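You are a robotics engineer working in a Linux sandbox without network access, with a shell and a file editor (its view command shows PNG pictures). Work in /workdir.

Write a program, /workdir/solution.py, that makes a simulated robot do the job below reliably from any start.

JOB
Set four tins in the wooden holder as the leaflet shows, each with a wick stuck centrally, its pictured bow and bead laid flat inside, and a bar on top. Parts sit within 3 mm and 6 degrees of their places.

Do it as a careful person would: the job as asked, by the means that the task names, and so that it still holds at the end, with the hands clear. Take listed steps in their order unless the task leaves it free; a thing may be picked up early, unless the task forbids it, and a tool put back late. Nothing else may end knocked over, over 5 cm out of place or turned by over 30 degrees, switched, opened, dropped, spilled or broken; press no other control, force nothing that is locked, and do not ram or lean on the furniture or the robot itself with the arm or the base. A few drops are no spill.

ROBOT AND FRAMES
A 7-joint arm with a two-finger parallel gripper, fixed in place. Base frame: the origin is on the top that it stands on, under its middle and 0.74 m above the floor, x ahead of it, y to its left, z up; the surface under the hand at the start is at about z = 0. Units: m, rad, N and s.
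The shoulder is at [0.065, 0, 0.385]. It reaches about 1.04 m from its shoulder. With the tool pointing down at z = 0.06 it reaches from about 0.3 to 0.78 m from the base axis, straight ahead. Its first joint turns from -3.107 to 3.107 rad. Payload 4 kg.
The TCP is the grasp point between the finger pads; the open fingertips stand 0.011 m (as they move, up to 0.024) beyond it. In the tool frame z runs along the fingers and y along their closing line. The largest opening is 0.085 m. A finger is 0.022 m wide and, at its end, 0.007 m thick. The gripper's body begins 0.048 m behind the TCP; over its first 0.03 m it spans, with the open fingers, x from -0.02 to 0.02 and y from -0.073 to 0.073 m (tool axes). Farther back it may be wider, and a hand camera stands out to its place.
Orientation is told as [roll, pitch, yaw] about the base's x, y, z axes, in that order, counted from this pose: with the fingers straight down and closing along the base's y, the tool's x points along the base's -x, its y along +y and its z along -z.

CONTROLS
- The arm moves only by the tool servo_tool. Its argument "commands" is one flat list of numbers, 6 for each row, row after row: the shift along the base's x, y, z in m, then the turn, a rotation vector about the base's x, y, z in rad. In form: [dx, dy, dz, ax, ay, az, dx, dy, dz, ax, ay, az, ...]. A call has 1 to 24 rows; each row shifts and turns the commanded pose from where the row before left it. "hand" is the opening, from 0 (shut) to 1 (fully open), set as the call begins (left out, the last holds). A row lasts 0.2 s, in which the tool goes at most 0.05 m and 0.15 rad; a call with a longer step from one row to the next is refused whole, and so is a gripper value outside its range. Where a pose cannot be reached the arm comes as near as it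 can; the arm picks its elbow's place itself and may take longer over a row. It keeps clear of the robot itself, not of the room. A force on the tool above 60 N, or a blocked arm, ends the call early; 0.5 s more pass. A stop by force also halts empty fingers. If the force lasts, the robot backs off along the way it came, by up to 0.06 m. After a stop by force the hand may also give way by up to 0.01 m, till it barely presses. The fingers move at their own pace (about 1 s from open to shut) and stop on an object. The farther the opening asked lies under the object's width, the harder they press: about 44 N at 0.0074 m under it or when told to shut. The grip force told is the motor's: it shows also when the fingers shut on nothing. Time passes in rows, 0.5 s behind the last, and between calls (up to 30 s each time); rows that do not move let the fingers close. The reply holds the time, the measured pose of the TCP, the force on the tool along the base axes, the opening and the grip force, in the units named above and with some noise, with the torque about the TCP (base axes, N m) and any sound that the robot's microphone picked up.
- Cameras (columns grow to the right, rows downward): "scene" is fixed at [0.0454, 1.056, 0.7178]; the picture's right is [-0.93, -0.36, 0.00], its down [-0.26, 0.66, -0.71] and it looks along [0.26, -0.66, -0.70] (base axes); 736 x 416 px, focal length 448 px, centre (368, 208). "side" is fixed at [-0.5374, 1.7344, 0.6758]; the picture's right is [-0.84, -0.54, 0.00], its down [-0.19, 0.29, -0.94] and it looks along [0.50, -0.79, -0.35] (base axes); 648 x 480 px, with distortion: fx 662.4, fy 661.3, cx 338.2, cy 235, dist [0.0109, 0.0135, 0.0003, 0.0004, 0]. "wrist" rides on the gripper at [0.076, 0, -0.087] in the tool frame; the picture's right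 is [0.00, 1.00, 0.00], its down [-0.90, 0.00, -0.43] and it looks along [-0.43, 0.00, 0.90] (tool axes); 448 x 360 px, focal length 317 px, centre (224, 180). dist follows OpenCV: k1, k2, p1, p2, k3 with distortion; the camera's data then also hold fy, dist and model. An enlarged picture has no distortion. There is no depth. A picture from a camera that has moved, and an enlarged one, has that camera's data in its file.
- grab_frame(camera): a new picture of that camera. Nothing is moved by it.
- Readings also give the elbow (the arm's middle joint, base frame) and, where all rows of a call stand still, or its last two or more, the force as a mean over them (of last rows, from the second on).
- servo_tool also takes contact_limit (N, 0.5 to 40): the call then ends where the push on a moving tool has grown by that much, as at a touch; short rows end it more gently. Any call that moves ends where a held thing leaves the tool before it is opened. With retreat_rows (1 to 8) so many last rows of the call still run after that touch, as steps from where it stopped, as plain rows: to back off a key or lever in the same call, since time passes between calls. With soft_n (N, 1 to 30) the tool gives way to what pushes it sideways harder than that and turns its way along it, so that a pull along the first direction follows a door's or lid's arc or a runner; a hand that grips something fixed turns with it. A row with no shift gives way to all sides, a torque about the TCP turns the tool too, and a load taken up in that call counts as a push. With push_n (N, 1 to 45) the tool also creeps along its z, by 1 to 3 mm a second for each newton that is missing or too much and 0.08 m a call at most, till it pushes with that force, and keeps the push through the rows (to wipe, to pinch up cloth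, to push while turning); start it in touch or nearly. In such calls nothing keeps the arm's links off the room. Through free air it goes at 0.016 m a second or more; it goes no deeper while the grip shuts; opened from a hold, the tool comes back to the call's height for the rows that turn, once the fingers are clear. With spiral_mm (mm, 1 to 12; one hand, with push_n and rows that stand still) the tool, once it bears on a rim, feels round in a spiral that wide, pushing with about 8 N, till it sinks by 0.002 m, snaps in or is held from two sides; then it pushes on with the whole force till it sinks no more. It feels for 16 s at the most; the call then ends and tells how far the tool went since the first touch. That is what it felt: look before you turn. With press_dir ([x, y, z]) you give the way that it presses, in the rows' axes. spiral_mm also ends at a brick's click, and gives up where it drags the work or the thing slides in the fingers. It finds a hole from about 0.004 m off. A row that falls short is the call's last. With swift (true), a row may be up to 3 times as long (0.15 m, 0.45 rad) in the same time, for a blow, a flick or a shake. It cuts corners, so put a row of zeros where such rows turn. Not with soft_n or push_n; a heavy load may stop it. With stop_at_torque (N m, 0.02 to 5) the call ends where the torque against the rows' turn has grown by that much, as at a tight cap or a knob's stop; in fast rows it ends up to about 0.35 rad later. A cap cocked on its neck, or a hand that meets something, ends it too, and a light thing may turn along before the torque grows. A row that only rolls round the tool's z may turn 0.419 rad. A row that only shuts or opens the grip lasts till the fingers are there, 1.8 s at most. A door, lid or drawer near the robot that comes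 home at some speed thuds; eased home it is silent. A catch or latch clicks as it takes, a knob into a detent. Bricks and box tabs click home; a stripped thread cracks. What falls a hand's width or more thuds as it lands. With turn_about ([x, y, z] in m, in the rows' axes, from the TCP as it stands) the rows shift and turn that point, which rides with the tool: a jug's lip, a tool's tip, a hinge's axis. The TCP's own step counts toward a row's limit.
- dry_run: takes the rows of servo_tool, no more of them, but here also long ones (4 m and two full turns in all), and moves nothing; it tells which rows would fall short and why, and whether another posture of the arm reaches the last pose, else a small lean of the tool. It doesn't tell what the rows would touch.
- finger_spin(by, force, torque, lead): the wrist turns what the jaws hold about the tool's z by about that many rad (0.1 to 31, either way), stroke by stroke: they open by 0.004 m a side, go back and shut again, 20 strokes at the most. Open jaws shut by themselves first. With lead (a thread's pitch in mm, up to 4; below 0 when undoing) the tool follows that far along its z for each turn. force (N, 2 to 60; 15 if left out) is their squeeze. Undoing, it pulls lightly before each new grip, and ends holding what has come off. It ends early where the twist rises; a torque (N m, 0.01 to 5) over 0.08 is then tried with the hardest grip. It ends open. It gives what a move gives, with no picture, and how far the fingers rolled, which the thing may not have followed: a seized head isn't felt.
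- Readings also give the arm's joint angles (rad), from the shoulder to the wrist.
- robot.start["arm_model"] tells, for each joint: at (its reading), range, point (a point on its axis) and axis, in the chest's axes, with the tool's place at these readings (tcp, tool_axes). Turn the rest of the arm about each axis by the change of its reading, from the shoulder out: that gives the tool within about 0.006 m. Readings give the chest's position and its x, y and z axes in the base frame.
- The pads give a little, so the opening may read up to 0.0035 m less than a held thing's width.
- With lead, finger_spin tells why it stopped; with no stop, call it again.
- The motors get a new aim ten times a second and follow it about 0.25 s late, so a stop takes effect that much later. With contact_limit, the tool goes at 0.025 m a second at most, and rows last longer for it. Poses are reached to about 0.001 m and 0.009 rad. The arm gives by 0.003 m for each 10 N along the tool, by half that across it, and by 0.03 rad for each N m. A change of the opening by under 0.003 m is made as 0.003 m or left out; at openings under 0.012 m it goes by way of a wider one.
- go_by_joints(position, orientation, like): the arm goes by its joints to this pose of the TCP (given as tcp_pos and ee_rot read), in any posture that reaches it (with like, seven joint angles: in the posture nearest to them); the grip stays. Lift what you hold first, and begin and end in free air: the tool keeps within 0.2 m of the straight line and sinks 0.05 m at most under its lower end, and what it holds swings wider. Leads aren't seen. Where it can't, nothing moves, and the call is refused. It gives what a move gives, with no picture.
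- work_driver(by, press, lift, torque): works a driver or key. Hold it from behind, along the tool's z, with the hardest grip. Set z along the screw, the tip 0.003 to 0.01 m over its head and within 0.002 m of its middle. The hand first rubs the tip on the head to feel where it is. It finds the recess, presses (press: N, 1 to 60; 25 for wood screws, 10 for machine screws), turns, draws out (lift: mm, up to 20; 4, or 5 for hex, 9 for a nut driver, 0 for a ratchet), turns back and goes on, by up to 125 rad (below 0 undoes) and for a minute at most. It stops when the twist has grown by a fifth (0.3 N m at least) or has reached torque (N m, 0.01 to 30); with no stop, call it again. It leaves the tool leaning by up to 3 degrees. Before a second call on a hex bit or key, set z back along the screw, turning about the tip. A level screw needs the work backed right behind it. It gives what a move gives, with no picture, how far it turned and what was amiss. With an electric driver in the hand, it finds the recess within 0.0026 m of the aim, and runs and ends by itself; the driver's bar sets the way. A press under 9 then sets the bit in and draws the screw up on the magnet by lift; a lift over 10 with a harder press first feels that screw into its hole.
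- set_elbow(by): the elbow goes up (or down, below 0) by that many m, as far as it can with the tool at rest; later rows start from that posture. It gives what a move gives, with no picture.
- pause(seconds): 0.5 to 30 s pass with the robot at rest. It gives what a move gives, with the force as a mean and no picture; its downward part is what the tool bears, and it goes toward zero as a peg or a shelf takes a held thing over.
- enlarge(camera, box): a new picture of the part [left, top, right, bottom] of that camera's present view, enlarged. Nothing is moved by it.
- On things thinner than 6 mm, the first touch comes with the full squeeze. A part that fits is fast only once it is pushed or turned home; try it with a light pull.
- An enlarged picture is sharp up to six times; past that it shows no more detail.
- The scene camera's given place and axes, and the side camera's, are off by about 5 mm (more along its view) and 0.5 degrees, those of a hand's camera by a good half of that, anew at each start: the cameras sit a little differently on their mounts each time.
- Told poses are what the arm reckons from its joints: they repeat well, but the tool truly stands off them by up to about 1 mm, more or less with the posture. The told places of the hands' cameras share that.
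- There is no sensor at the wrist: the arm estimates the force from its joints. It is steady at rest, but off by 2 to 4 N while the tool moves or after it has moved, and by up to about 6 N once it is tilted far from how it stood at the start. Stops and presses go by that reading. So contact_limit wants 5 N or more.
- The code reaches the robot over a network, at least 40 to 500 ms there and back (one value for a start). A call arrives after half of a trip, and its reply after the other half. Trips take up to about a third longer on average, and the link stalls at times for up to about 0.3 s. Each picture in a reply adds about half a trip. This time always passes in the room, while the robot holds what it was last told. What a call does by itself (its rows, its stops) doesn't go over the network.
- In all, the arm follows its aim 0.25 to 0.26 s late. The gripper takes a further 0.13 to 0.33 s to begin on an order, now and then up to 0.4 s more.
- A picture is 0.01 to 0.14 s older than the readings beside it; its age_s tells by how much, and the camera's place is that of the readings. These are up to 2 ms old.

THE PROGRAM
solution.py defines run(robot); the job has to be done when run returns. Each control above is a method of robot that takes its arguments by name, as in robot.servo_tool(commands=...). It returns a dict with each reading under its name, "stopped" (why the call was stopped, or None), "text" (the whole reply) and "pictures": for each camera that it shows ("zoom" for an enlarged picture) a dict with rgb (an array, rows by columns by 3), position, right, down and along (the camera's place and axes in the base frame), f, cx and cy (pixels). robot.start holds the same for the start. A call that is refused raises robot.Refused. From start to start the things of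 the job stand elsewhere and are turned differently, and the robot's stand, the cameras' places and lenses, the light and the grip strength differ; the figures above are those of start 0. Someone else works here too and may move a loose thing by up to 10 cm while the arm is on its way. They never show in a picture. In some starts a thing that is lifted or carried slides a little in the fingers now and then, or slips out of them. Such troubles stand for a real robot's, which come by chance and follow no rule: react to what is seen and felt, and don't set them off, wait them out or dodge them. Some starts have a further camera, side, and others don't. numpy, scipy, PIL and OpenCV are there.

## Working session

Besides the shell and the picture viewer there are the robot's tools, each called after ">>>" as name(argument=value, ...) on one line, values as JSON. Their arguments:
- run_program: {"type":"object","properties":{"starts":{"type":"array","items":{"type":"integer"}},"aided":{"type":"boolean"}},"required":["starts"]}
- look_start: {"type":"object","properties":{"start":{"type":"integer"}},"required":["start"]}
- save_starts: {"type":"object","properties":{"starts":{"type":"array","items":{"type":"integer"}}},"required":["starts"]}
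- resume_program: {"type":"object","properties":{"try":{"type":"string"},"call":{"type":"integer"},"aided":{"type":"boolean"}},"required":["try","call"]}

Start 0 reads:
clock: 0.0
tcp_pos: [0.0763, 0.5221, 0.3101]
ee_rot: [0.002, 0.0, 0.0]
wrist_force: [0.0, 0.0, 0.0]
moment: [0.0, 0.0, 0.0]
finger_gap: 0.0851
grip_force: 0.1
joint angles: [1.557, 0.578, 0.037, 1.375, -0.023, 1.187, 1.623]
elbow: [0.0679, 0.23, 0.737]
chest position: [-0.0, 0.0002, 0.385]
chest axes: [[1.0, 0.0004, 0.0], [-0.0004, 1.0, 0.0], [0.0, 0.0, 1.0]]
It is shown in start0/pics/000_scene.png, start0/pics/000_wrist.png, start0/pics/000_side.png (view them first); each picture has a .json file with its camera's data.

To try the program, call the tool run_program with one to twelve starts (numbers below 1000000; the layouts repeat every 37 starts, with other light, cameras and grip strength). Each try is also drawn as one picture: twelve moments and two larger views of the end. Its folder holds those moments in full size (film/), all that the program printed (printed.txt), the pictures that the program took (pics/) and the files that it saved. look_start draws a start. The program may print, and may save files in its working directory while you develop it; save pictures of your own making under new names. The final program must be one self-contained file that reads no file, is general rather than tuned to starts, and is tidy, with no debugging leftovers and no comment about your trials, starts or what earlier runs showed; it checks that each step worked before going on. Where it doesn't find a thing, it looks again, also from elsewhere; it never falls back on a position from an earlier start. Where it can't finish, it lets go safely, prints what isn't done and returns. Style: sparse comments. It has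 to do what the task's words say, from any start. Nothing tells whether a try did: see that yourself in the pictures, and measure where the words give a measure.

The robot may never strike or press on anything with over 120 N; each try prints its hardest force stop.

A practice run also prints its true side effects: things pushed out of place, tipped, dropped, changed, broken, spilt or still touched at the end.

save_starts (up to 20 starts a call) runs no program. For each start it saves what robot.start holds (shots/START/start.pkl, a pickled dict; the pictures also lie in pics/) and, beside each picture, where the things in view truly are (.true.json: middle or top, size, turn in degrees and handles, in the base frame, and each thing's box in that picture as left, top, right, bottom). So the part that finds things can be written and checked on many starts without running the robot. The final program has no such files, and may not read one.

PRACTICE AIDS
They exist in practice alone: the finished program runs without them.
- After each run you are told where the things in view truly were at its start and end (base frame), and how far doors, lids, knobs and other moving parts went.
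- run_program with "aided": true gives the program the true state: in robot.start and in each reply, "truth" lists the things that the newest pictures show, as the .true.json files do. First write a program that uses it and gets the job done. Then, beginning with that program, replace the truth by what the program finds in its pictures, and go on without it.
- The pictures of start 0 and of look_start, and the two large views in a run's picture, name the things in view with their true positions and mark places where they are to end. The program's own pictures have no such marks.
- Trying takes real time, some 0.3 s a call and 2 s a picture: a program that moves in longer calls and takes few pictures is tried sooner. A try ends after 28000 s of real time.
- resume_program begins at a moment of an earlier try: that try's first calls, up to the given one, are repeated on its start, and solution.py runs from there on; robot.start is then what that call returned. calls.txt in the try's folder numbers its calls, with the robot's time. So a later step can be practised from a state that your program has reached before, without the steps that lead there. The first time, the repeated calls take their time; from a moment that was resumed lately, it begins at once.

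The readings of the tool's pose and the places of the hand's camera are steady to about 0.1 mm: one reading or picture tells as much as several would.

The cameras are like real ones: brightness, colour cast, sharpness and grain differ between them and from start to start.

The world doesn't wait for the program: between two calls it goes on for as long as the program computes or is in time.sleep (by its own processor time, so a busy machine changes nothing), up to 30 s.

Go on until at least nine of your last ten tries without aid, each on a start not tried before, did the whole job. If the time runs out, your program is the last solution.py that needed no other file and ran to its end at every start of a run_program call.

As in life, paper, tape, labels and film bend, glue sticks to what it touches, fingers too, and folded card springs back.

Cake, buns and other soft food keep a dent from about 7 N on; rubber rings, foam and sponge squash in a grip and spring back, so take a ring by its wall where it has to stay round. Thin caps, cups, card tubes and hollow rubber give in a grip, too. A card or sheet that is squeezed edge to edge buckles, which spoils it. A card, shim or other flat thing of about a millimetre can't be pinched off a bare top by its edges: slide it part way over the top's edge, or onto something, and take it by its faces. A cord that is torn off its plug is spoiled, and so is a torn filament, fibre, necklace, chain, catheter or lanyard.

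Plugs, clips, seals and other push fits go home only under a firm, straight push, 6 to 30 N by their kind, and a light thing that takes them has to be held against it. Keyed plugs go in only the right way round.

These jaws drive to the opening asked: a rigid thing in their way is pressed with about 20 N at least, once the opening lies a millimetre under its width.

```bash
cd /workdir && ls -laR . | head -50 && cat start0/pics/*.json; nproc; free -g; python3 -c "import cv2, numpy, scipy; print(cv2.__version__, numpy.__version__, scipy.__version__)"
```

```text
.:
total 16
drwxr-xr-x  4 agent agent 4096 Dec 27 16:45 .
drwxr-xr-x 22 root  root  4096 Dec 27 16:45 ..
drwxr-xr-x  2 agent agent 4096 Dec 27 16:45 pics
drwxr-xr-x  3 agent agent 4096 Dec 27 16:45 start0

./pics:
total 8
drwxr-xr-x 2 agent agent 4096 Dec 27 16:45 .
drwxr-xr-x 4 agent agent 4096 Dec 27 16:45 ..

./start0:
total 12
drwxr-xr-x 3 agent agent 4096 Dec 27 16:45 .
drwxr-xr-x 4 agent agent 4096 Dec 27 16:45 ..
drwxr-xr-x 2 agent agent 4096 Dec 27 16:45 pics

./start0/pics:
total 1224
drwxr-xr-x 2 agent agent   4096 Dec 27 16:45 .
drwxr-xr-x 3 agent agent   4096 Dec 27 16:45 ..
-rw-r--r-- 1 agent agent    196 Jan  1  1970 000_scene.json
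-rw-r--r-- 1 agent agent 492198 Jan  1  1970 000_scene.png
-rw-r--r-- 1 agent agent    277 Jan  1  1970 000_side.json
-rw-r--r-- 1 agent agent 516844 Jan  1  1970 000_side.png
-rw-r--r-- 1 agent agent    194 Jan  1  1970 000_wrist.json
-rw-r--r-- 1 agent agent 213034 Jan  1  1970 000_wrist.png
{"position": [0.0454, 1.056, 0.7178], "right": [-0.9321, -0.3623, 0.0], "down": [-0.2554, 0.6571, -0.7092], "along": [0.2569, -0.661, -0.705], "f": 447.9, "cx": 368.0, "cy": 208.0, "age_s": 0.098}{"position": [-0.5374, 1.7344, 0.6758], "right": [-0.8436, -0.5369, 0.0], "down": [-0.1868, 0.2935, -0.9375], "along": [0.5034, -0.7909, -0.3479], "f": 662.4, "cx": 338.2, "cy": 235.0, "fy": 661.3, "dist": [0.0109, 0.0135, 0.0003, 0.0004, 0], "model": "radial", "age_s": 0.096}{"position": [-0.0003, 0.5221, 0.3958], "right": [-0.0009, 1.0, 0.0022], "down": [0.9026, -0.0, 0.4304], "along": [0.4304, 0.0024, -0.9026], "f": 316.9, "cx": 224.0, "cy": 180.0, "age_s": 0.017}2
               total        used        free      shared  buff/cache   available
Mem:               3           0           3           0           0           3
Swap:              0           0           0
4.12.0 2.3.5 1.16.1
```

View /workdir/start0/pics/000_scene.png

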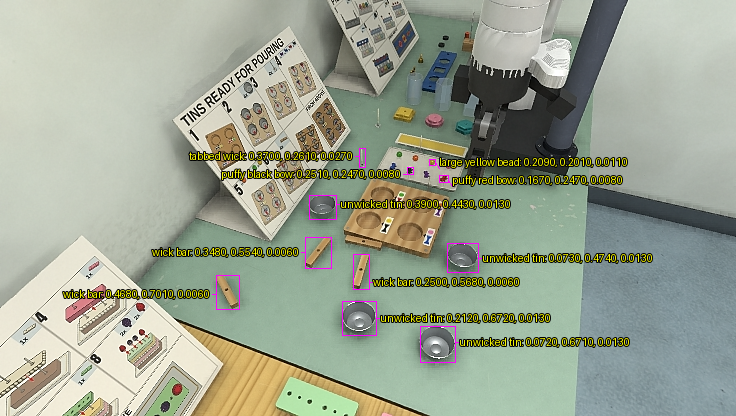

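View /workdir/start0/pics/000_wrist.png

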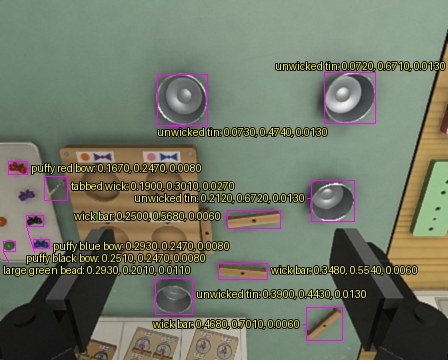

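View /workdir/start0/pics/000_side.png

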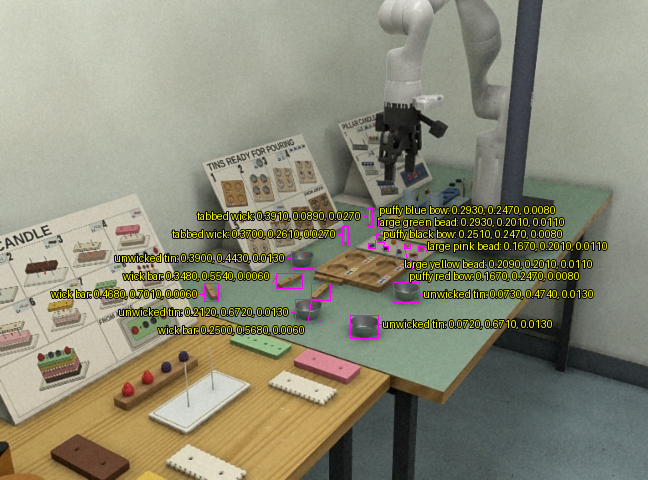

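>>> save_starts(starts=[0,1,2,3,4,5,6,7,8,9,10,11,12,13,14,15,16,17,18,19])

```text
shots/0: start.pkl, pics/000_scene.true.json, pics/000_wrist.true.json, pics/000_side.true.json
shots/1: start.pkl, pics/000_scene.true.json, pics/000_wrist.true.json, pics/000_side.true.json
shots/2: start.pkl, pics/000_scene.true.json, pics/000_wrist.true.json, pics/000_side.true.json
shots/3: start.pkl, pics/000_scene.true.json, pics/000_wrist.true.json, pics/000_side.true.json
shots/4: start.pkl, pics/000_scene.true.json, pics/000_wrist.true.json, pics/000_side.true.json
shots/5: start.pkl, pics/000_scene.true.json, pics/000_wrist.true.json, pics/000_side.true.json
shots/6: start.pkl, pics/000_scene.true.json, pics/000_wrist.true.json, pics/000_side.true.json
shots/7: start.pkl, pics/000_scene.true.json, pics/000_wrist.true.json, pics/000_side.true.json
shots/8: start.pkl, pics/000_scene.true.json, pics/000_wrist.true.json, pics/000_side.true.json
shots/9: start.pkl, pics/000_scene.true.json, pics/000_wrist.true.json, pics/000_side.true.json
shots/10: start.pkl, pics/000_scene.true.json, pics/000_wrist.true.json, pics/000_side.true.json
shots/11: start.pkl, pics/000_scene.true.json, pics/000_wrist.true.json, pics/000_side.true.json
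shots/12: start.pkl, pics/000_scene.true.json, pics/000_wrist.true.json, pics/000_side.true.json
shots/13: start.pkl, pics/000_scene.true.json, pics/000_wrist.true.json, pics/000_side.true.json
shots/14: start.pkl, pics/000_scene.true.json, pics/000_wrist.true.json, pics/000_side.true.json
shots/15: start.pkl, pics/000_scene.true.json, pics/000_wrist.true.json, pics/000_side.true.json
shots/16: start.pkl, pics/000_scene.true.json, pics/000_wrist.true.json, pics/000_side.true.json
shots/17: start.pkl, pics/000_scene.true.json, pics/000_wrist.true.json, pics/000_side.true.json
shots/18: start.pkl, pics/000_scene.true.json, pics/000_wrist.true.json, pics/000_side.true.json
shots/19: start.pkl, pics/000_scene.true.json, pics/000_wrist.true.json, pics/000_side.true.json
```

>>> look_start(start=1)

```text
clock: 0.0
tcp_pos: [0.0677, 0.4737, 0.3079]
ee_rot: [0.0, 0.0, 0.002]
wrist_force: [0.0, 0.0, 0.0]
moment: [0.0, 0.0, 0.0]
finger_gap: 0.0851
grip_force: 0.0
joint angles: [1.471, 0.482, -0.12, 1.559, 0.063, 1.105, 1.536]
elbow: [0.0851, 0.1931, 0.758]
chest position: [0.0001, -0.0, 0.3848]
chest axes: [[1.0, 0.0004, 0.0], [-0.0004, 1.0, 0.0], [0.0, 0.0, 1.0]]
pictures: runs/002_start1/pics/000_scene.png, runs/002_start1/pics/000_wrist.png, runs/002_start1/pics/000_side.png
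```

```bash
cd /workdir && ls -R shots/0 shots/1 runs; cat shots/0/pics/000_scene.true.json; echo; cat shots/0/pics/000_wrist.true.json; echo; cat shots/0/pics/000_side.true.json; python3 -c "
import pickle
d=pickle.load(open('shots/0/start.pkl','rb'))
for k,v in d.items():
    if k=='pictures':
        for c,p in v.items(): print(c,{a:(b if a!='rgb' else b.shape) for a,b in p.items()})
    else: print(k,':',v)
"
```

```text
runs:
002_start1

runs/002_start1:
pics

runs/002_start1/pics:
000_scene.json
000_scene.png
000_side.json
000_side.png
000_wrist.json
000_wrist.png

shots/0:
pics
start.pkl

shots/0/pics:
000_scene.json
000_scene.png
000_scene.true.json
000_side.json
000_side.png
000_side.true.json
000_wrist.json
000_wrist.png
000_wrist.true.json

shots/1:
pics
start.pkl

shots/1/pics:
000_scene.json
000_scene.png
000_scene.true.json
000_side.json
000_side.png
000_side.true.json
000_wrist.json
000_wrist.png
000_wrist.true.json
{"time_s": 0.0, "things": [{"name": "unwicked tin", "centre": [0.212, 0.672, 0.013], "size": [0.057, 0.057, 0.026], "yaw": -129.0, "tilt": 0, "foot_top_z": [0.0, 0.026], "box": [342, 301, 376, 335]}, {"name": "tabbed wick", "centre": [0.19, 0.301, 0.027], "size": [0.015, 0.015, 0.054], "yaw": -136.0, "tilt": 0, "foot_top_z": [0.0, 0.054]}, {"name": "puffy black bow", "centre": [0.251, 0.247, 0.008], "size": [0.023, 0.013, 0.008], "yaw": -80.0, "tilt": 0, "foot_top_z": [0.004, 0.012], "box": [407, 167, 413, 174]}, {"name": "large yellow bead", "centre": [0.209, 0.201, 0.011], "size": [0.015, 0.014, 0.014], "yaw": -90.0, "tilt": 0, "foot_top_z": [0.004, 0.018], "box": [429, 159, 435, 165]}, {"name": "wick bar", "centre": [0.468, 0.701, 0.006], "size": [0.076, 0.014, 0.011], "yaw": 145.0, "tilt": 0, "foot_top_z": [0.0, 0.011], "box": [216, 275,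 239, 309]}, {"name": "unwicked tin", "centre": [0.073, 0.474, 0.013], "size": [0.057, 0.057, 0.026], "yaw": 24.0, "tilt": 0, "foot_top_z": [0.0, 0.026], "box": [447, 243, 478, 272]}, {"name": "tabbed wick", "centre": [0.37, 0.261, 0.027], "size": [0.015, 0.015, 0.054], "yaw": 70.0, "tilt": 0, "foot_top_z": [0.0, 0.054], "box": [359, 148, 365, 167]}, {"name": "puffy red bow", "centre": [0.167, 0.247, 0.008], "size": [0.023, 0.013, 0.008], "yaw": -105.0, "tilt": 0, "foot_top_z": [0.004, 0.012], "box": [439, 175, 448, 182]}, {"name": "large green bead", "centre": [0.293, 0.201, 0.011], "size": [0.015, 0.014, 0.014], "yaw": -90.0, "tilt": 0, "foot_top_z": [0.004, 0.018]}, {"name": "wick bar", "centre": [0.348, 0.554, 0.006], "size": [0.076, 0.014, 0.011], "yaw": -97.0, "tilt": 0, "foot_top_z": [0.0, 0.011], "box": [305, 237, 331, 268]}, {"name": "unwicked tin", "centre": [0.39, 0.443, 0.013], "size": [0.057, 0.057, 0.026], "yaw": 142.0, "tilt": 0, "foot_top_z": [0.0, 0.026], "box": [309, 195, 336, 219]}, {"name": "tabbed wick", "centre": [0.391, 0.089, 0.027], "size": [0.015, 0.015, 0.054], "yaw": -164.0, "tilt": 0, "foot_top_z": [0.0, 0.054]}, {"name": "puffy blue bow", "centre": [0.293, 0.247, 0.008], "size": [0.023, 0.013, 0.008], "yaw": -90.0, "tilt": 0, "foot_top_z": [0.004, 0.012]}, {"name": "large pink bead", "centre": [0.167, 0.201, 0.011], "size": [0.015, 0.014, 0.014], "yaw": -90.0, "tilt": 0, "foot_top_z": [0.004, 0.018]}, {"name": "wick bar", "centre": [0.25, 0.568, 0.006], "size": [0.076, 0.014, 0.011], "yaw": 98.0, "tilt": 0, "foot_top_z": [0.0, 0.011], "box": [353, 254, 369, 289]}, {"name": "unwicked tin", "centre": [0.072, 0.671, 0.013], "size": [0.057, 0.057, 0.026], "yaw": -63.0, "tilt": 0, "foot_top_z": [0.0, 0.026], "box": [420, 326, 455, 362]}]}
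{"time_s": 0.0, "things": [{"name": "unwicked tin", "centre": [0.212, 0.672, 0.013], "size": [0.057, 0.057, 0.026], "yaw": -129.0, "tilt": 0, "foot_top_z": [0.0, 0.026], "box": [311, 180, 354, 221]}, {"name": "tabbed wick", "centre": [0.19, 0.301, 0.027], "size": [0.015, 0.015, 0.054], "yaw": -136.0, "tilt": 0, "foot_top_z": [0.0, 0.054], "box": [44, 176, 67, 200]}, {"name": "puffy black bow", "centre": [0.251, 0.247, 0.008], "size": [0.023, 0.013, 0.008], "yaw": -80.0, "tilt": 0, "foot_top_z": [0.004, 0.012], "box": [26, 215, 43, 226]}, {"name": "large yellow bead", "centre": [0.209, 0.201, 0.011], "size": [0.015, 0.014, 0.014], "yaw": -90.0, "tilt": 0, "foot_top_z": [0.004, 0.018]}, {"name": "wick bar", "centre": [0.468, 0.701, 0.006], "size": [0.076, 0.014, 0.011], "yaw": 145.0, "tilt": 0, "foot_top_z": [0.0, 0.011], "box": [306, 307, 342, 340]}, {"name": "unwicked tin", "centre": [0.073, 0.474, 0.013], "size": [0.057, 0.057, 0.026], "yaw": 24.0, "tilt": 0, "foot_top_z": [0.0, 0.026], "box": [157, 74, 207, 125]}, {"name": "tabbed wick", "centre": [0.37, 0.261, 0.027], "size": [0.015, 0.015, 0.054], "yaw": 70.0, "tilt": 0, "foot_top_z": [0.0, 0.054]}, {"name": "puffy red bow", "centre": [0.167, 0.247, 0.008], "size": [0.023, 0.013, 0.008], "yaw": -105.0, "tilt": 0, "foot_top_z": [0.004, 0.012], "box": [8, 161, 27, 174]}, {"name": "large green bead", "centre": [0.293, 0.201, 0.011], "size": [0.015, 0.014, 0.014], "yaw": -90.0, "tilt": 0, "foot_top_z": [0.004, 0.018], "box": [3, 241, 15, 251]}, {"name": "wick bar", "centre": [0.348, 0.554, 0.006], "size": [0.076, 0.014, 0.011], "yaw": -97.0, "tilt": 0, "foot_top_z": [0.0, 0.011], "box": [218, 263, 267, 279]}, {"name": "unwicked tin", "centre": [0.39, 0.443, 0.013], "size": [0.057, 0.057, 0.026], "yaw": 142.0, "tilt": 0,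 "foot_top_z": [0.0, 0.026], "box": [155, 278, 192, 314]}, {"name": "tabbed wick", "centre": [0.391, 0.089, 0.027], "size": [0.015, 0.015, 0.054], "yaw": -164.0, "tilt": 0, "foot_top_z": [0.0, 0.054]}, {"name": "puffy blue bow", "centre": [0.293, 0.247, 0.008], "size": [0.023, 0.013, 0.008], "yaw": -90.0, "tilt": 0, "foot_top_z": [0.004, 0.012], "box": [33, 239, 49, 248]}, {"name": "large pink bead", "centre": [0.167, 0.201, 0.011], "size": [0.015, 0.014, 0.014], "yaw": -90.0, "tilt": 0, "foot_top_z": [0.004, 0.018]}, {"name": "wick bar", "centre": [0.25, 0.568, 0.006], "size": [0.076, 0.014, 0.011], "yaw": 98.0, "tilt": 0, "foot_top_z": [0.0, 0.011], "box": [227, 210, 280, 228]}, {"name": "unwicked tin", "centre": [0.072, 0.671, 0.013], "size": [0.057, 0.057, 0.026], "yaw": -63.0, "tilt": 0, "foot_top_z": [0.0, 0.026], "box": [324, 72, 375, 123]}]}
{"time_s": 0.0, "things": [{"name": "unwicked tin", "centre": [0.212, 0.672, 0.013], "size": [0.057, 0.057, 0.026], "yaw": -129.0, "tilt": 0, "foot_top_z": [0.0, 0.026], "box": [295, 299, 321, 321]}, {"name": "tabbed wick", "centre": [0.19, 0.301, 0.027], "size": [0.015, 0.015, 0.054], "yaw": -136.0, "tilt": 0, "foot_top_z": [0.0, 0.054]}, {"name": "puffy black bow", "centre": [0.251, 0.247, 0.008], "size": [0.023, 0.013, 0.008], "yaw": -80.0, "tilt": 0, "foot_top_z": [0.004, 0.012], "box": [383, 246, 388, 251]}, {"name": "large yellow bead", "centre": [0.209, 0.201, 0.011], "size": [0.015, 0.014, 0.014], "yaw": -90.0, "tilt": 0, "foot_top_z": [0.004, 0.018], "box": [404, 243, 410, 248]}, {"name": "wick bar", "centre": [0.468, 0.701, 0.006], "size": [0.076, 0.014, 0.011], "yaw": 145.0, "tilt": 0, "foot_top_z": [0.0, 0.011], "box": [204, 283, 218, 301]}, {"name": "unwicked tin", "centre": [0.073, 0.474, 0.013], "size": [0.057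, 0.057, 0.026], "yaw": 24.0, "tilt": 0, "foot_top_z": [0.0, 0.026], "box": [393, 282, 419, 302]}, {"name": "tabbed wick", "centre": [0.37, 0.261, 0.027], "size": [0.015, 0.015, 0.054], "yaw": 70.0, "tilt": 0, "foot_top_z": [0.0, 0.054], "box": [342, 226, 348, 245]}, {"name": "puffy red bow", "centre": [0.167, 0.247, 0.008], "size": [0.023, 0.013, 0.008], "yaw": -105.0, "tilt": 0, "foot_top_z": [0.004, 0.012], "box": [409, 253, 417, 257]}, {"name": "large green bead", "centre": [0.293, 0.201, 0.011], "size": [0.015, 0.014, 0.014], "yaw": -90.0, "tilt": 0, "foot_top_z": [0.004, 0.018], "box": [377, 237, 383, 242]}, {"name": "wick bar", "centre": [0.348, 0.554, 0.006], "size": [0.076, 0.014, 0.011], "yaw": -97.0, "tilt": 0, "foot_top_z": [0.0, 0.011], "box": [276, 273, 302, 288]}, {"name": "unwicked tin", "centre": [0.39, 0.443, 0.013], "size": [0.057, 0.057, 0.026], "yaw": 142.0, "tilt": 0, "foot_top_z": [0.0, 0.026], "box": [291, 251, 313, 268]}, {"name": "tabbed wick", "centre": [0.391, 0.089, 0.027], "size": [0.015, 0.015, 0.054], "yaw": -164.0, "tilt": 0, "foot_top_z": [0.0, 0.054], "box": [367, 208, 372, 226]}, {"name": "puffy blue bow", "centre": [0.293, 0.247, 0.008], "size": [0.023, 0.013, 0.008], "yaw": -90.0, "tilt": 0, "foot_top_z": [0.004, 0.012], "box": [368, 243, 375, 248]}, {"name": "large pink bead", "centre": [0.167, 0.201, 0.011], "size": [0.015, 0.014, 0.014], "yaw": -90.0, "tilt": 0, "foot_top_z": [0.004, 0.018], "box": [418, 246, 423, 251]}, {"name": "wick bar", "centre": [0.25, 0.568, 0.006], "size": [0.076, 0.014, 0.011], "yaw": 98.0, "tilt": 0, "foot_top_z": [0.0, 0.011], "box": [311, 283, 330, 300]}, {"name": "unwicked tin", "centre": [0.072, 0.671, 0.013], "size": [0.057, 0.057, 0.026], "yaw": -63.0, "tilt": 0, "foot_top_z": [0.0, 0.026], "box":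 [350, 315, 378, 338]}]}stopped : None
text : clock: 0.0
tcp_pos: [0.0763, 0.5221, 0.3101]
ee_rot: [0.002, 0.0, 0.0]
wrist_force: [0.0, 0.0, 0.0]
moment: [0.0, 0.0, 0.0]
finger_gap: 0.0851
grip_force: 0.1
joint angles: [1.557, 0.578, 0.037, 1.375, -0.023, 1.187, 1.623]
elbow: [0.0679, 0.23, 0.737]
chest position: [-0.0, 0.0002, 0.385]
chest axes: [[1.0, 0.0004, 0.0], [-0.0004, 1.0, 0.0], [0.0, 0.0, 1.0]]
clock : 0.0
tcp_pos : [0.0763, 0.5221, 0.3101]
ee_rot : [0.002, 0.0, 0.0]
wrist_force : [0.0, 0.0, 0.0]
moment : [0.0, 0.0, 0.0]
finger_gap : 0.0851
grip_force : 0.1
joint angles : [1.557, 0.578, 0.037, 1.375, -0.023, 1.187, 1.623]
elbow : [0.0679, 0.23, 0.737]
chest position : [-0.0, 0.0002, 0.385]
chest axes : [[1.0, 0.0004, 0.0], [-0.0004, 1.0, 0.0], [0.0, 0.0, 1.0]]
scene {'position': array([0.0454, 1.056 , 0.7178]), 'right': array([-0.9321, -0.3623,  0.    ]), 'down': array([-0.2554,  0.6571, -0.7092]), 'along': array([ 0.2569, -0.661 , -0.705 ]), 'f': 447.9, 'cx': 368.0, 'cy': 208.0, 'age_s': 0.098, 'rgb': (416, 736, 3)}
wrist {'position': array([-3.000e-04,  5.221e-01,  3.958e-01]), 'right': array([-9.0e-04,  1.0e+00,  2.2e-03]), 'down': array([ 0.9026, -0.    ,  0.4304]), 'along': array([ 0.4304,  0.0024, -0.9026]), 'f': 316.9, 'cx': 224.0, 'cy': 180.0, 'age_s': 0.017, 'rgb': (360, 448, 3)}
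side {'position': array([-0.5374,  1.7344,  0.6758]), 'right': array([-0.8436, -0.5369,  0.    ]), 'down': array([-0.1868,  0.2935, -0.9375]), 'along': array([ 0.5034, -0.7909, -0.3479]), 'f': 662.4, 'cx': 338.2, 'cy': 235.0, 'fy': 661.3, 'dist': array([0.0109, 0.0135, 0.0003, 0.0004, 0.    ]), 'model': 'radial', 'age_s': 0.096, 'rgb': (480, 648, 3)}
arm_model : {'at': [1.55736, 0.57823, 0.03595, 1.37532, -0.02217, 1.187, 1.62298], 'range': [[-3.05433, 3.05433], [-2.19911, 2.19911], [-3.05433, 3.05433], [0.03491, 2.53073], [-3.05433, 3.05433], [-2.04204, 2.04204], [-3.05433, 3.05433]], 'point': [[0.06, 0.0, -0.1283], [0.0654, -0.0001, 0.0], [0.0733, 0.1148, 0.1762], [0.0685, 0.2301, 0.3522], [0.0721, 0.4235, 0.2743], [0.0769, 0.5216, 0.2348], [0.0766, 0.5219, 0.0673]], 'axis': [[0.0, 0.0, 1.0], [-0.9999, 0.0135, 0.0], [-0.0074, -0.5466, -0.8374], [-0.9989, 0.0435, -0.0196], [-0.0477, -0.9265, 0.3732], [-0.9987, 0.0518, 0.0009], [0.0008, -0.0014, 1.0]], 'slides': [False, False, False, False, False, False, False], 'tcp': [0.0765, 0.5221, -0.0747], 'tool_axes': [[-1.0, -0.0003, 0.0008], [-0.0003, 1.0, 0.0014], [-0.0008, 0.0014, -1.0]]}
```

View /workdir/runs/002_start1/pics/000_scene.png

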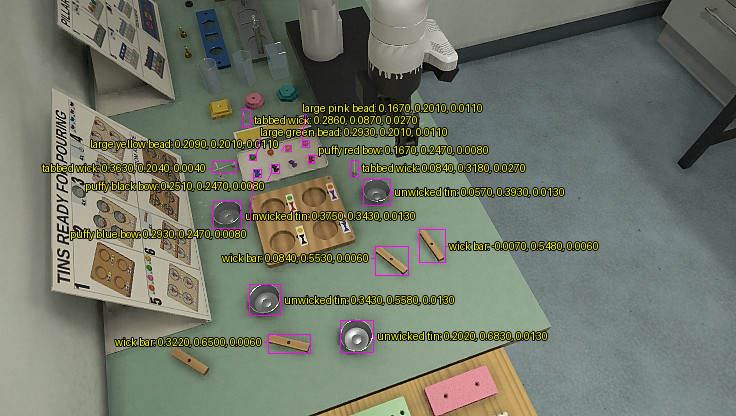

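```bash
cd /workdir && cat > tools.py <<'E'
import json,pickle,glob,numpy as np,cv2
def truth(s):
    T={}
    for f in glob.glob(f'shots/{s}/pics/*.true.json'):
        for t in json.load(open(f))['things']:
            T[(t['name'],tuple(t['centre']))]=t
    return list(T.values())
def start(s): return pickle.load(open(f'shots/{s}/start.pkl','rb'))
E
python3 -c "
from tools import *
for s in range(20):
    d=start(s)
    print('==',s,d['tcp_pos'],d['ee_rot'],d['pictures']['scene']['position'],d['pictures']['scene']['f'],d['pictures']['scene']['rgb'].shape,d['pictures']['wrist']['f'], list(d['pictures']))
    for t in sorted(truth(s),key=lambda t:t['name'].split()[-1]):
        print('   ',t['name'],t['centre'],t['size'],t['yaw'],t['tilt'],t['foot_top_z'], [k for k in t if k not in ('name','centre','size','yaw','tilt','foot_top_z','box')])
" | head -150
python3 -c "
import cv2,numpy as np
ims=[cv2.resize(cv2.imread(f'/workdir/shots/{s}/pics/000_scene.png'),(736,416)) for s in range(6)]
cv2.imwrite('/workdir/pics/m.png',np.vstack([np.hstack(ims[i*2:i*2+2]) for i in range(3)]))"
```

```text
== 0 [0.0763, 0.5221, 0.3101] [0.002, 0.0, 0.0] [0.0454 1.056  0.7178] 447.9 (416, 736, 3) 316.9 ['scene', 'wrist', 'side']
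    wick bar [0.468, 0.701, 0.006] [0.076, 0.014, 0.011] 145.0 0 [0.0, 0.011] []
    wick bar [0.348, 0.554, 0.006] [0.076, 0.014, 0.011] -97.0 0 [0.0, 0.011] []
    wick bar [0.25, 0.568, 0.006] [0.076, 0.014, 0.011] 98.0 0 [0.0, 0.011] []
    large yellow bead [0.209, 0.201, 0.011] [0.015, 0.014, 0.014] -90.0 0 [0.004, 0.018] []
    large green bead [0.293, 0.201, 0.011] [0.015, 0.014, 0.014] -90.0 0 [0.004, 0.018] []
    large pink bead [0.167, 0.201, 0.011] [0.015, 0.014, 0.014] -90.0 0 [0.004, 0.018] []
    puffy black bow [0.251, 0.247, 0.008] [0.023, 0.013, 0.008] -80.0 0 [0.004, 0.012] []
    puffy red bow [0.167, 0.247, 0.008] [0.023, 0.013, 0.008] -105.0 0 [0.004, 0.012] []
    puffy blue bow [0.293, 0.247, 0.008] [0.023, 0.013, 0.008] -90.0 0 [0.004, 0.012] []
    unwicked tin [0.212, 0.672, 0.013] [0.057, 0.057, 0.026] -129.0 0 [0.0, 0.026] []
    unwicked tin [0.073, 0.474, 0.013] [0.057, 0.057, 0.026] 24.0 0 [0.0, 0.026] []
    unwicked tin [0.39, 0.443, 0.013] [0.057, 0.057, 0.026] 142.0 0 [0.0, 0.026] []
    unwicked tin [0.072, 0.671, 0.013] [0.057, 0.057, 0.026] -63.0 0 [0.0, 0.026] []
    tabbed wick [0.19, 0.301, 0.027] [0.015, 0.015, 0.054] -136.0 0 [0.0, 0.054] []
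    tabbed wick [0.37, 0.261, 0.027] [0.015, 0.015, 0.054] 70.0 0 [0.0, 0.054] []
    tabbed wick [0.391, 0.089, 0.027] [0.015, 0.015, 0.054] -164.0 0 [0.0, 0.054] []
== 1 [0.0677, 0.4737, 0.3079] [0.0, 0.0, 0.002] [0.2796 0.9611 0.8882] 486.8 (416, 736, 3) 316.9 ['scene', 'wrist', 'side']
    wick bar [-0.007, 0.548, 0.006] [0.076, 0.014, 0.011] -80.0 0 [0.0, 0.011] []
    wick bar [0.322, 0.65, 0.006] [0.076, 0.014, 0.011] 147.0 0 [0.0, 0.011] []
    wick bar [0.084, 0.553, 0.006] [0.076, 0.014, 0.011] -61.0 0 [0.0, 0.011] []
    large yellow bead [0.209, 0.201, 0.011] [0.015, 0.014, 0.014] -90.0 0 [0.004, 0.018] []
    large green bead [0.293, 0.201, 0.011] [0.015, 0.014, 0.014] -90.0 0 [0.004, 0.018] []
    large pink bead [0.167, 0.201, 0.011] [0.015, 0.014, 0.014] -90.0 0 [0.004, 0.018] []
    puffy black bow [0.251, 0.247, 0.008] [0.023, 0.013, 0.008] -80.0 0 [0.004, 0.012] []
    puffy red bow [0.167, 0.247, 0.008] [0.023, 0.013, 0.008] -105.0 0 [0.004, 0.012] []
    puffy blue bow [0.293, 0.247, 0.008] [0.023, 0.013, 0.008] -90.0 0 [0.004, 0.012] []
    unwicked tin [0.375, 0.343, 0.013] [0.057, 0.057, 0.026] 173.0 0 [0.0, 0.026] []
    unwicked tin [0.057, 0.393, 0.013] [0.057, 0.057, 0.026] -152.0 0 [0.0, 0.026] []
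    unwicked tin [0.202, 0.683, 0.013] [0.057, 0.057, 0.026] 3.0 0 [0.0, 0.026] []
    unwicked tin [0.343, 0.558, 0.013] [0.057, 0.057, 0.026] -26.0 0 [0.0, 0.026] []
    tabbed wick [0.363, 0.204, 0.004] [0.015, 0.015, 0.054] -84.0 97 [-0.009, 0.018] []
    tabbed wick [0.084, 0.318, 0.027] [0.015, 0.015, 0.054] 37.0 0 [0.0, 0.054] []
    tabbed wick [0.286, 0.087, 0.027] [0.015, 0.015, 0.054] 178.0 0 [0.0, 0.054] []
== 2 [0.5359, -0.091, 0.2416] [0.0, 0.0, 0.002] [0.4749 0.9751 0.6869] 571.5 (416, 736, 3) 316.9 ['scene', 'wrist', 'side']
    wick bar [0.72, 0.2, 0.006] [0.076, 0.014, 0.011] -70.0 0 [0.0, 0.011] []
    wick bar [0.757, 0.31, 0.006] [0.076, 0.014, 0.011] -50.0 0 [0.0, 0.011] []
    wick bar [0.502, 0.302, 0.006] [0.076, 0.014, 0.011] 0.0 0 [0.0, 0.011] []
    large yellow bead [0.361, -0.006, 0.011] [0.015, 0.014, 0.014] -135.0 0 [0.004, 0.018] []
    large green bead [0.42, -0.065, 0.011] [0.015, 0.014, 0.014] -135.0 0 [0.004, 0.018] []
    large pink bead [0.331, 0.024, 0.011] [0.015, 0.014, 0.014] -135.0 0 [0.004, 0.018] []
    puffy black bow [0.423, -0.003, 0.008] [0.023, 0.013, 0.008] -125.0 0 [0.004, 0.012] []
    puffy red bow [0.364, 0.056, 0.008] [0.023, 0.013, 0.008] -150.0 0 [0.004, 0.012] []
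    puffy blue bow [0.453, -0.033, 0.008] [0.023, 0.013, 0.008] -135.0 0 [0.004, 0.012] []
    unwicked tin [0.422, 0.375, 0.013] [0.057, 0.057, 0.026] 77.0 0 [0.0, 0.026] []
    unwicked tin [0.398, 0.268, 0.013] [0.057, 0.057, 0.026] -130.0 0 [0.0, 0.026] []
    unwicked tin [0.333, 0.181, 0.013] [0.057, 0.057, 0.026] 45.0 0 [0.0, 0.026] []
    unwicked tin [0.677, 0.081, 0.013] [0.057, 0.057, 0.026] -135.0 0 [0.0, 0.026] []
    tabbed wick [0.578, -0.079, 0.027] [0.015, 0.015, 0.054] 75.0 0 [0.0, 0.054] []
    tabbed wick [0.399, -0.202, 0.027] [0.015, 0.015, 0.054] 80.0 0 [0.0, 0.054] []
    tabbed wick [0.311, -0.115, 0.027] [0.015, 0.015, 0.054] 52.0 0 [0.0, 0.054] []
== 3 [0.0596, 0.4558, 0.3341] [0.0, 0.0, 0.002] [-0.0601  1.3836  0.9239] 571.5 (416, 736, 3) 316.9 ['scene', 'wrist', 'side']
    wick bar [0.38, 0.756, 0.006] [0.076, 0.014, 0.011] -162.0 0 [0.0, 0.011] []
    wick bar [0.405, 0.669, 0.006] [0.076, 0.014, 0.011] -27.0 0 [0.0, 0.011] []
    wick bar [0.448, 0.555, 0.006] [0.076, 0.014, 0.011] -121.0 0 [0.0, 0.011] []
    large yellow bead [0.245, 0.261, 0.011] [0.015, 0.014, 0.014] -96.0 0 [0.004, 0.018] []
    large green bead [0.329, 0.252, 0.011] [0.015, 0.014, 0.014] -96.0 0 [0.004, 0.018] []
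    large pink bead [0.204, 0.265, 0.011] [0.015, 0.014, 0.014] -96.0 0 [0.004, 0.018] []
    puffy black bow [0.292, 0.302, 0.008] [0.023, 0.013, 0.008] -86.0 0 [0.004, 0.012] []
    puffy red bow [0.209, 0.31, 0.008] [0.023, 0.013, 0.008] -111.0 0 [0.004, 0.012] []
    puffy blue bow [0.334, 0.298, 0.008] [0.023, 0.013, 0.008] -96.0 0 [0.004, 0.012] []
    unwicked tin [0.12, 0.551, 0.013] [0.057, 0.057, 0.026] -132.0 0 [0.0, 0.026] []
    unwicked tin [0.225, 0.766, 0.013] [0.057, 0.057, 0.026] 167.0 0 [0.0, 0.026] []
    unwicked tin [0.305, 0.59, 0.013] [0.057, 0.057, 0.026] 101.0 0 [0.0, 0.026] []
    unwicked tin [0.108, 0.66, 0.013] [0.057, 0.057, 0.026] 0.0 0 [0.0, 0.026] []
    tabbed wick [0.37, 0.138, 0.027] [0.015, 0.015, 0.054] 128.0 0 [0.0, 0.054] []
    tabbed wick [0.174, 0.402, 0.027] [0.015, 0.015, 0.054] 73.0 0 [0.0, 0.054] []
    tabbed wick [0.148, 0.476, 0.027] [0.015, 0.015, 0.054] -62.0 0 [0.0, 0.054] []
== 4 [0.2199, 0.3918, 0.2997] [-0.002, 0.002, 0.0] [-0.2808  1.1548  0.9995] 571.5 (416, 736, 3) 316.9 ['scene', 'wrist', 'side']
    wick bar [0.523, 0.753, 0.006] [0.076, 0.014, 0.011] -137.0 0 [0.0, 0.011] []
    wick bar [0.338, 0.686, 0.006] [0.076, 0.014, 0.011] -5.0 0 [0.0, 0.011] []
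    wick bar [0.419, 0.572, 0.006] [0.076, 0.014, 0.011] 9.0 0 [0.0, 0.011] []
    large yellow bead [0.205, 0.264, 0.011] [0.015, 0.014, 0.014] -94.0 0 [0.004, 0.018] []
    large green bead [0.289, 0.258, 0.011] [0.015, 0.014, 0.014] -94.0 0 [0.004, 0.018] []
    large pink bead [0.163, 0.267, 0.011] [0.015, 0.014, 0.014] -94.0 0 [0.004, 0.018] []
    puffy black bow [0.251, 0.307, 0.008] [0.023, 0.013, 0.008] -84.0 0 [0.004, 0.012] []
    puffy red bow [0.167, 0.313, 0.008] [0.023, 0.013, 0.008] -109.0 0 [0.004, 0.012] []
    puffy blue bow [0.292, 0.304, 0.008] [0.023, 0.013, 0.008] -94.0 0 [0.004, 0.012] []
    unwicked tin [0.274, 0.756, 0.013] [0.057, 0.057, 0.026] 74.0 0 [0.0, 0.026] []
    unwicked tin [0.1, 0.562, 0.013] [0.057, 0.057, 0.026] 29.0 0 [0.0, 0.026] []
    unwicked tin [0.199, 0.64, 0.013] [0.057, 0.057, 0.026] -7.0 0 [0.0, 0.026] []
    unwicked tin [0.423, 0.757, 0.013] [0.057, 0.057, 0.026] -171.0 0 [0.0, 0.026] []
    tabbed wick [0.417, 0.117, 0.027] [0.015, 0.015, 0.054] 157.0 0 [0.0, 0.054] []
    tabbed wick [0.408, 0.179, 0.004] [0.015, 0.015, 0.054] -86.0 97 [-0.009, 0.018] []
    tabbed wick [0.405, 0.448, 0.027] [0.015, 0.015, 0.054] -19.0 0 [0.0, 0.054] []
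== 5 [0.3198, 0.4393, 0.3153] [0.0, 0.0, 0.0] [-0.2365  1.0944  0.6808] 512.2 (416, 736, 3) 316.9 ['scene', 'wrist', 'side']
    wick bar [0.438, 0.747, 0.006] [0.076, 0.014, 0.011] 74.0 0 [0.0, 0.011] []
    wick bar [0.375, 0.463, 0.006] [0.076, 0.014, 0.011] -29.0 0 [0.0, 0.011] []
    wick bar [0.316, 0.797, 0.006] [0.076, 0.014, 0.011] 42.0 0 [0.0, 0.011] []
    large yellow bead [0.209, 0.251, 0.011] [0.015, 0.014, 0.014] -90.0 0 [0.004, 0.018] []
    large green bead [0.293, 0.251, 0.011] [0.015, 0.014, 0.014] -90.0 0 [0.004, 0.018] []
    large pink bead [0.167, 0.251, 0.011] [0.015, 0.014, 0.014] -90.0 0 [0.004, 0.018] []
    puffy black bow [0.251, 0.297, 0.008] [0.023, 0.013, 0.008] -80.0 0 [0.004, 0.012] []
    puffy red bow [0.167, 0.297, 0.008] [0.023, 0.013, 0.008] -105.0 0 [0.004, 0.012] []
    puffy blue bow [0.293, 0.297, 0.008] [0.023, 0.013, 0.008] -90.0 0 [0.004, 0.012] []
    unwicked tin [0.151, 0.612, 0.013] [0.057, 0.057, 0.026] 170.0 0 [0.0, 0.026] []
    unwicked tin [0.137, 0.772, 0.013] [0.057, 0.057, 0.026] 146.0 0 [0.0, 0.026] []
    unwicked tin [0.266, 0.701, 0.013] [0.057, 0.057, 0.026] 91.0 0 [0.0, 0.026] []
    unwicked tin [0.366, 0.628, 0.013] [0.057, 0.057, 0.026] 19.0 0 [0.0, 0.026] []
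    tabbed wick [0.115, 0.343, 0.027] [0.015, 0.015, 0.054] 168.0 0 [0.0, 0.054] []
    tabbed wick [0.401, 0.3, 0.027] [0.015, 0.015, 0.054] -107.0 0 [0.0, 0.054] []
    tabbed wick [0.064, 0.284, 0.027] [0.015, 0.015, 0.054] 19.0 0 [0.0, 0.054] []
== 6 [0.0304, 0.459, 0.343] [0.0, -0.002, 0.0] [-0.0344  1.1275  0.7744] 475.2 (416, 736, 3) 316.9 ['scene', 'wrist', 'side']
    wick bar [0.101, 0.755, 0.006] [0.076, 0.014, 0.011] 87.0 0 [0.0, 0.011] []
    wick bar [0.33, 0.603, 0.006] [0.076, 0.014, 0.011] 92.0 0 [0.0, 0.011] []
    wick bar [0.529, 0.745, 0.006] [0.076, 0.014, 0.011] 67.0 0 [0.0, 0.011] []
    large yellow bead [0.255, 0.263, 0.011] [0.015, 0.014, 0.014] -88.0 0 [0.004, 0.018] []
    large green bead [0.339, 0.266, 0.011] [0.015, 0.014, 0.014] -88.0 0 [0.004, 0.018] []
    large pink bead [0.213, 0.262, 0.011] [0.015, 0.014, 0.014] -88.0 0 [0.004, 0.018] []
    puffy black bow [0.296, 0.311, 0.008] [0.023, 0.013, 0.008] -78.0 0 [0.004, 0.012] []
    puffy red bow [0.212, 0.308, 0.008] [0.023, 0.013, 0.008] -103.0 0 [0.004, 0.012] []
    puffy blue bow [0.338, 0.312, 0.008] [0.023, 0.013, 0.008] -88.0 0 [0.004, 0.012] []
    unwicked tin [0.367, 0.733, 0.013] [0.057, 0.057, 0.026] 130.0 0 [0.0, 0.026] []
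    unwicked tin [0.407, 0.589, 0.013] [0.057, 0.057, 0.026] -81.0 0 [0.0, 0.026] []
    unwicked tin [0.227, 0.606, 0.013] [0.057, 0.057, 0.026] 84.0 0 [0.0, 0.026] []
    unwicked tin [0.063, 0.462, 0.013] [0.057, 0.057, 0.026] 115.0 0 [0.0, 0.026] []
    tabbed wick [0.465, 0.313, 0.027] [0.015, 0.015, 0.054] -176.0 0 [0.0, 0.054] []
    tabbed wick [0.421, 0.411, 0.027] [0.015, 0.015, 0.054] 43.0 0 [0.0, 0.054] []
    tabbed wick [0.208, 0.146, 0.027] [0.015, 0.015, 0.054] 101.0 0 [0.0, 0.054] []
== 7 [0.5284, 0.1803, 0.3104] [0.0, 0.0, 0.002] [0.0133 1.003  0.7871] 405.1 (416, 736, 3) 316.9 ['scene', 'wrist', 'side']
    wick bar [0.351, 0.48, 0.006] [0.076, 0.014, 0.011] 100.0 0 [0.0, 0.011] []
    wick bar [0.253, 0.562, 0.006] [0.076, 0.014, 0.011] 114.0 0 [0.0, 0.011] []
    wick bar [0.069, 0.717, 0.006] [0.076, 0.014, 0.011] 166.0 0 [0.0, 0.011] []
    large yellow bead [0.209, 0.201, 0.011] [0.015, 0.014, 0.014] -90.0 0 [0.004, 0.018] []
    large green bead [0.293, 0.201, 0.011] [0.015, 0.014, 0.014] -90.0 0 [0.004, 0.018] []
    large pink bead [0.167, 0.201, 0.011] [0.015, 0.014, 0.014] -90.0 0 [0.004, 0.018] []
    puffy black bow [0.251, 0.247, 0.008] [0.023, 0.013, 0.008] -80.0 0 [0.004, 0.012] []
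    puffy red bow [0.167, 0.247, 0.008] [0.023, 0.013, 0.008] -105.0 0 [0.004, 0.012] []
    puffy blue bow [0.293, 0.247, 0.008] [0.023, 0.013, 0.008] -90.0 0 [0.004, 0.012] []
    unwicked tin [0.147, 0.636, 0.013] [0.057, 0.057, 0.026] 106.0 0 [0.0, 0.026] []
    unwicked tin [0.489, 0.673, 0.013] [0.057, 0.057, 0.026] 3.0 0 [0.0, 0.026] []
    unwicked tin [0.093, 0.33, 0.013] [0.057, 0.057, 0.026] -83.0 0 [0.0, 0.026] []
    unwicked tin [0.06, 0.42, 0.013] [0.057, 0.057, 0.026] 48.0 0 [0.0, 0.026] []
    tabbed wick [0.111, 0.25, 0.027] [0.015, 0.015, 0.054] 172.0 0 [0.0, 0.054] []
    tabbed wick [0.366, 0.173, 0.027] [0.015, 0.015, 0.054] 12.0 0 [0.0, 0.054] []
    tabbed wick [0.179, 0.135, 0.007] [0.015, 0.015, 0.054] 0.0 90 [-0.003, 0.018] []
== 8 [0.4278, 0.2917, 0.3371] [0.0, 0.0, 0.0] [-0.4697  1.0759  0.9681] 571.5 (416, 736, 3) 316.9 ['scene', 'wrist', 'side']
    wick bar [0.348, 0.697, 0.006] [0.076, 0.014, 0.011] 59.0 0 [0.0, 0.011] []
    wick bar [0.444, 0.787, 0.006] [0.076, 0.014, 0.011] -129.0 0 [0.0, 0.011] []
    wick bar [0.358, 0.611, 0.006] [0.076, 0.014, 0.011] -147.0 0 [0.0, 0.011] []
    large yellow bead [0.259, 0.251, 0.011] [0.015, 0.014, 0.014] -90.0 0 [0.004, 0.018] []
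    large green bead [0.343, 0.251, 0.011] [0.015, 0.014, 0.014] -90.0 0 [0.004, 0.018] []
    large pink bead [0.217, 0.251, 0.011] [0.015, 0.014, 0.014] -90.0 0 [0.004, 0.018] []
    puffy black bow [0.301, 0.297, 0.008] [0.023, 0.013, 0.008] -80.0 0 [0.004, 0.012] []
    puffy red bow [0.217, 0.297, 0.008] [0.023, 0.013, 0.008] -105.0 0 [0.004, 0.012] []
    puffy blue bow [0.343, 0.297, 0.008] [0.023, 0.013, 0.008] -90.0 0 [0.004, 0.012] []
    unwicked tin [0.254, 0.603, 0.013] [0.057, 0.057, 0.026] -131.0 0 [0.0, 0.026] []
    unwicked tin [0.11, 0.715, 0.013] [0.057, 0.057, 0.026] -75.0 0 [0.0, 0.026] []
    unwicked tin [0.119, 0.549, 0.013] [0.057, 0.057, 0.026] 149.0 0 [0.0, 0.026] []
    unwicked tin [0.263, 0.75, 0.013] [0.057, 0.057, 0.026] 60.0 0 [0.0, 0.026] []Traceback (most recent call last):
  File "<string>", line 7, in <module>
    print('   ',t['name'],t['centre'],t['size'],t['yaw'],t['tilt'],t['foot_top_z'], [k for k in t if k not in ('name','centre','size','yaw','tilt','foot_top_z','box')])
    ~~~~~^^^^^^^^^^^^^^^^^^^^^^^^^^^^^^^^^^^^^^^^^^^^^^^^^^^^^^^^^^^^^^^^^^^^^^^^^^^^^^^^^^^^^^^^^^^^^^^^^^^^^^^^^^^^^^^^^^^^^^^^^^^^^^^^^^^^^^^^^^^^^^^^^^^^^^^^^^^^^^^
BrokenPipeError: [Errno 32] Broken pipe
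```

View /workdir/pics/m.png

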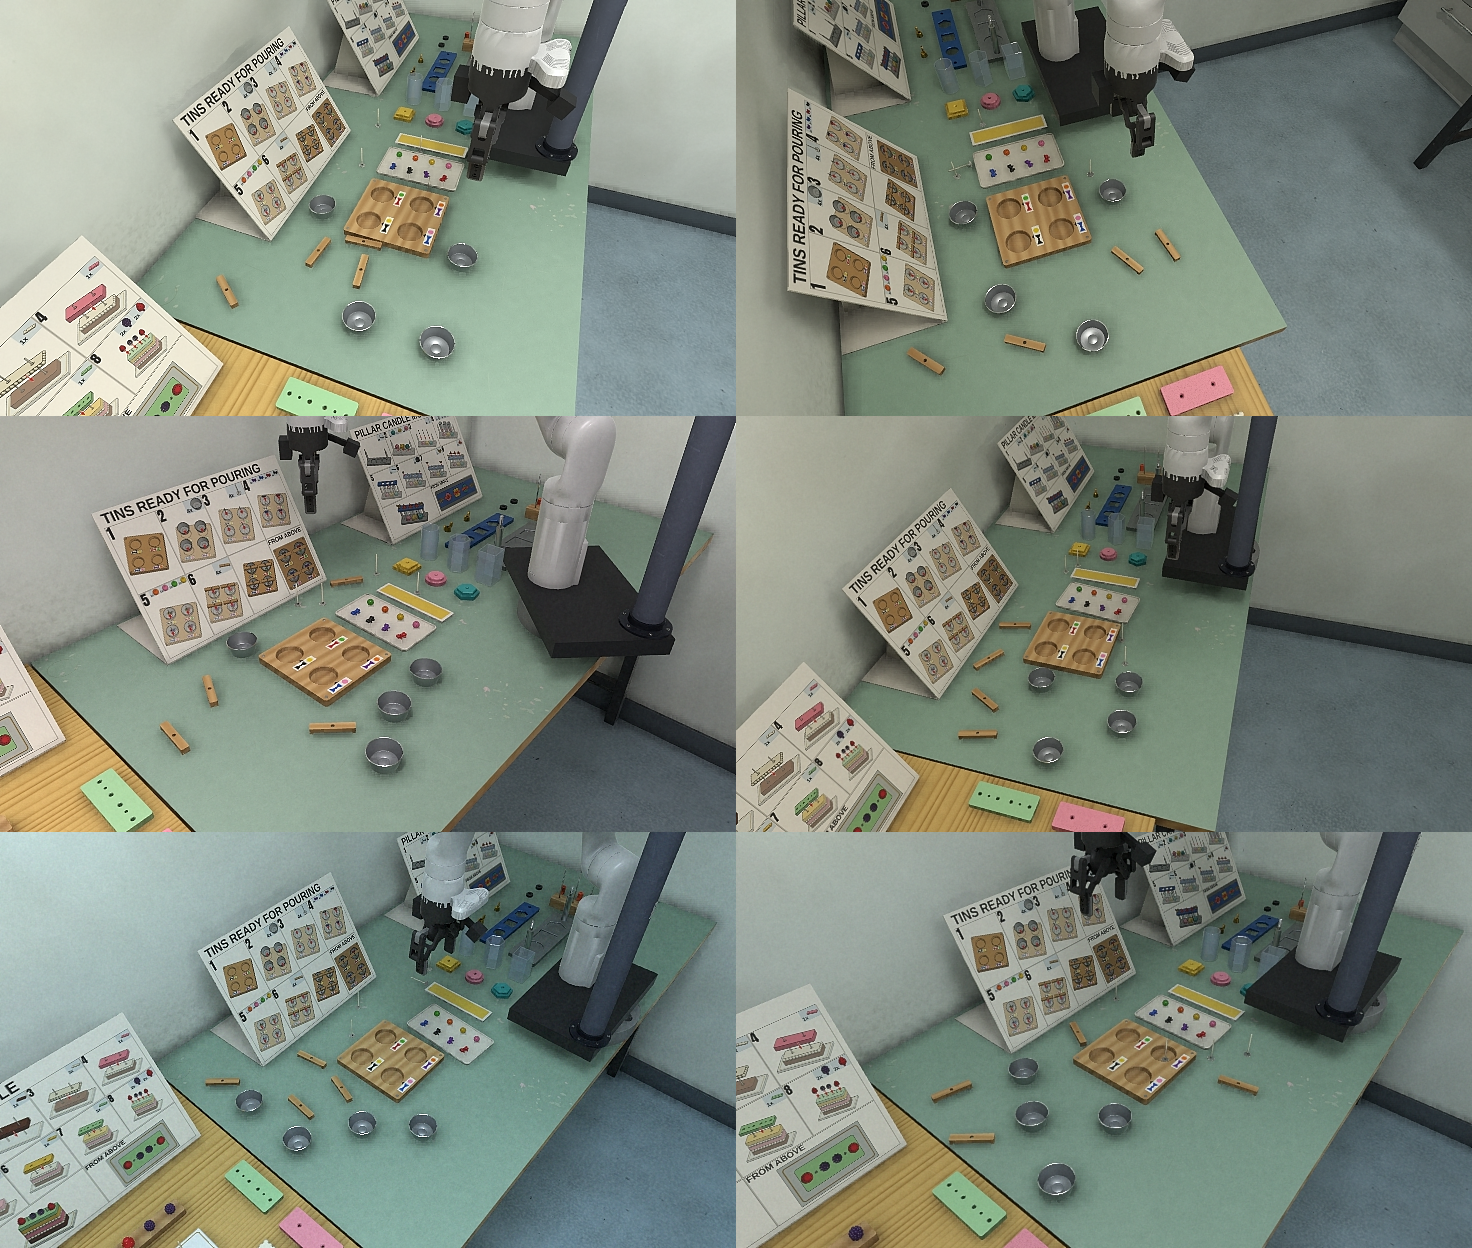

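```bash
cd /workdir && cat > solution.py <<'E'
import numpy as np, cv2
def run(robot):
    s=robot.start
    print(s.keys())
    print(s.get('truth'))
    for name,box in [('a',[90,30,330,250]),('b',[90,70,220,170]),('c',[200,30,330,130]),('d',[120,140,250,250]),('e',[210,100,330,210]),('f',[250,190,400,300]),('g',[320,150,460,240])]:
        r=robot.enlarge(camera='scene',box=box)
        print(r['text'])
        print({k:(v if k!='rgb' else v.shape) for k,v in r['pictures']['zoom'].items()})
E
```

```text
(no output)
```

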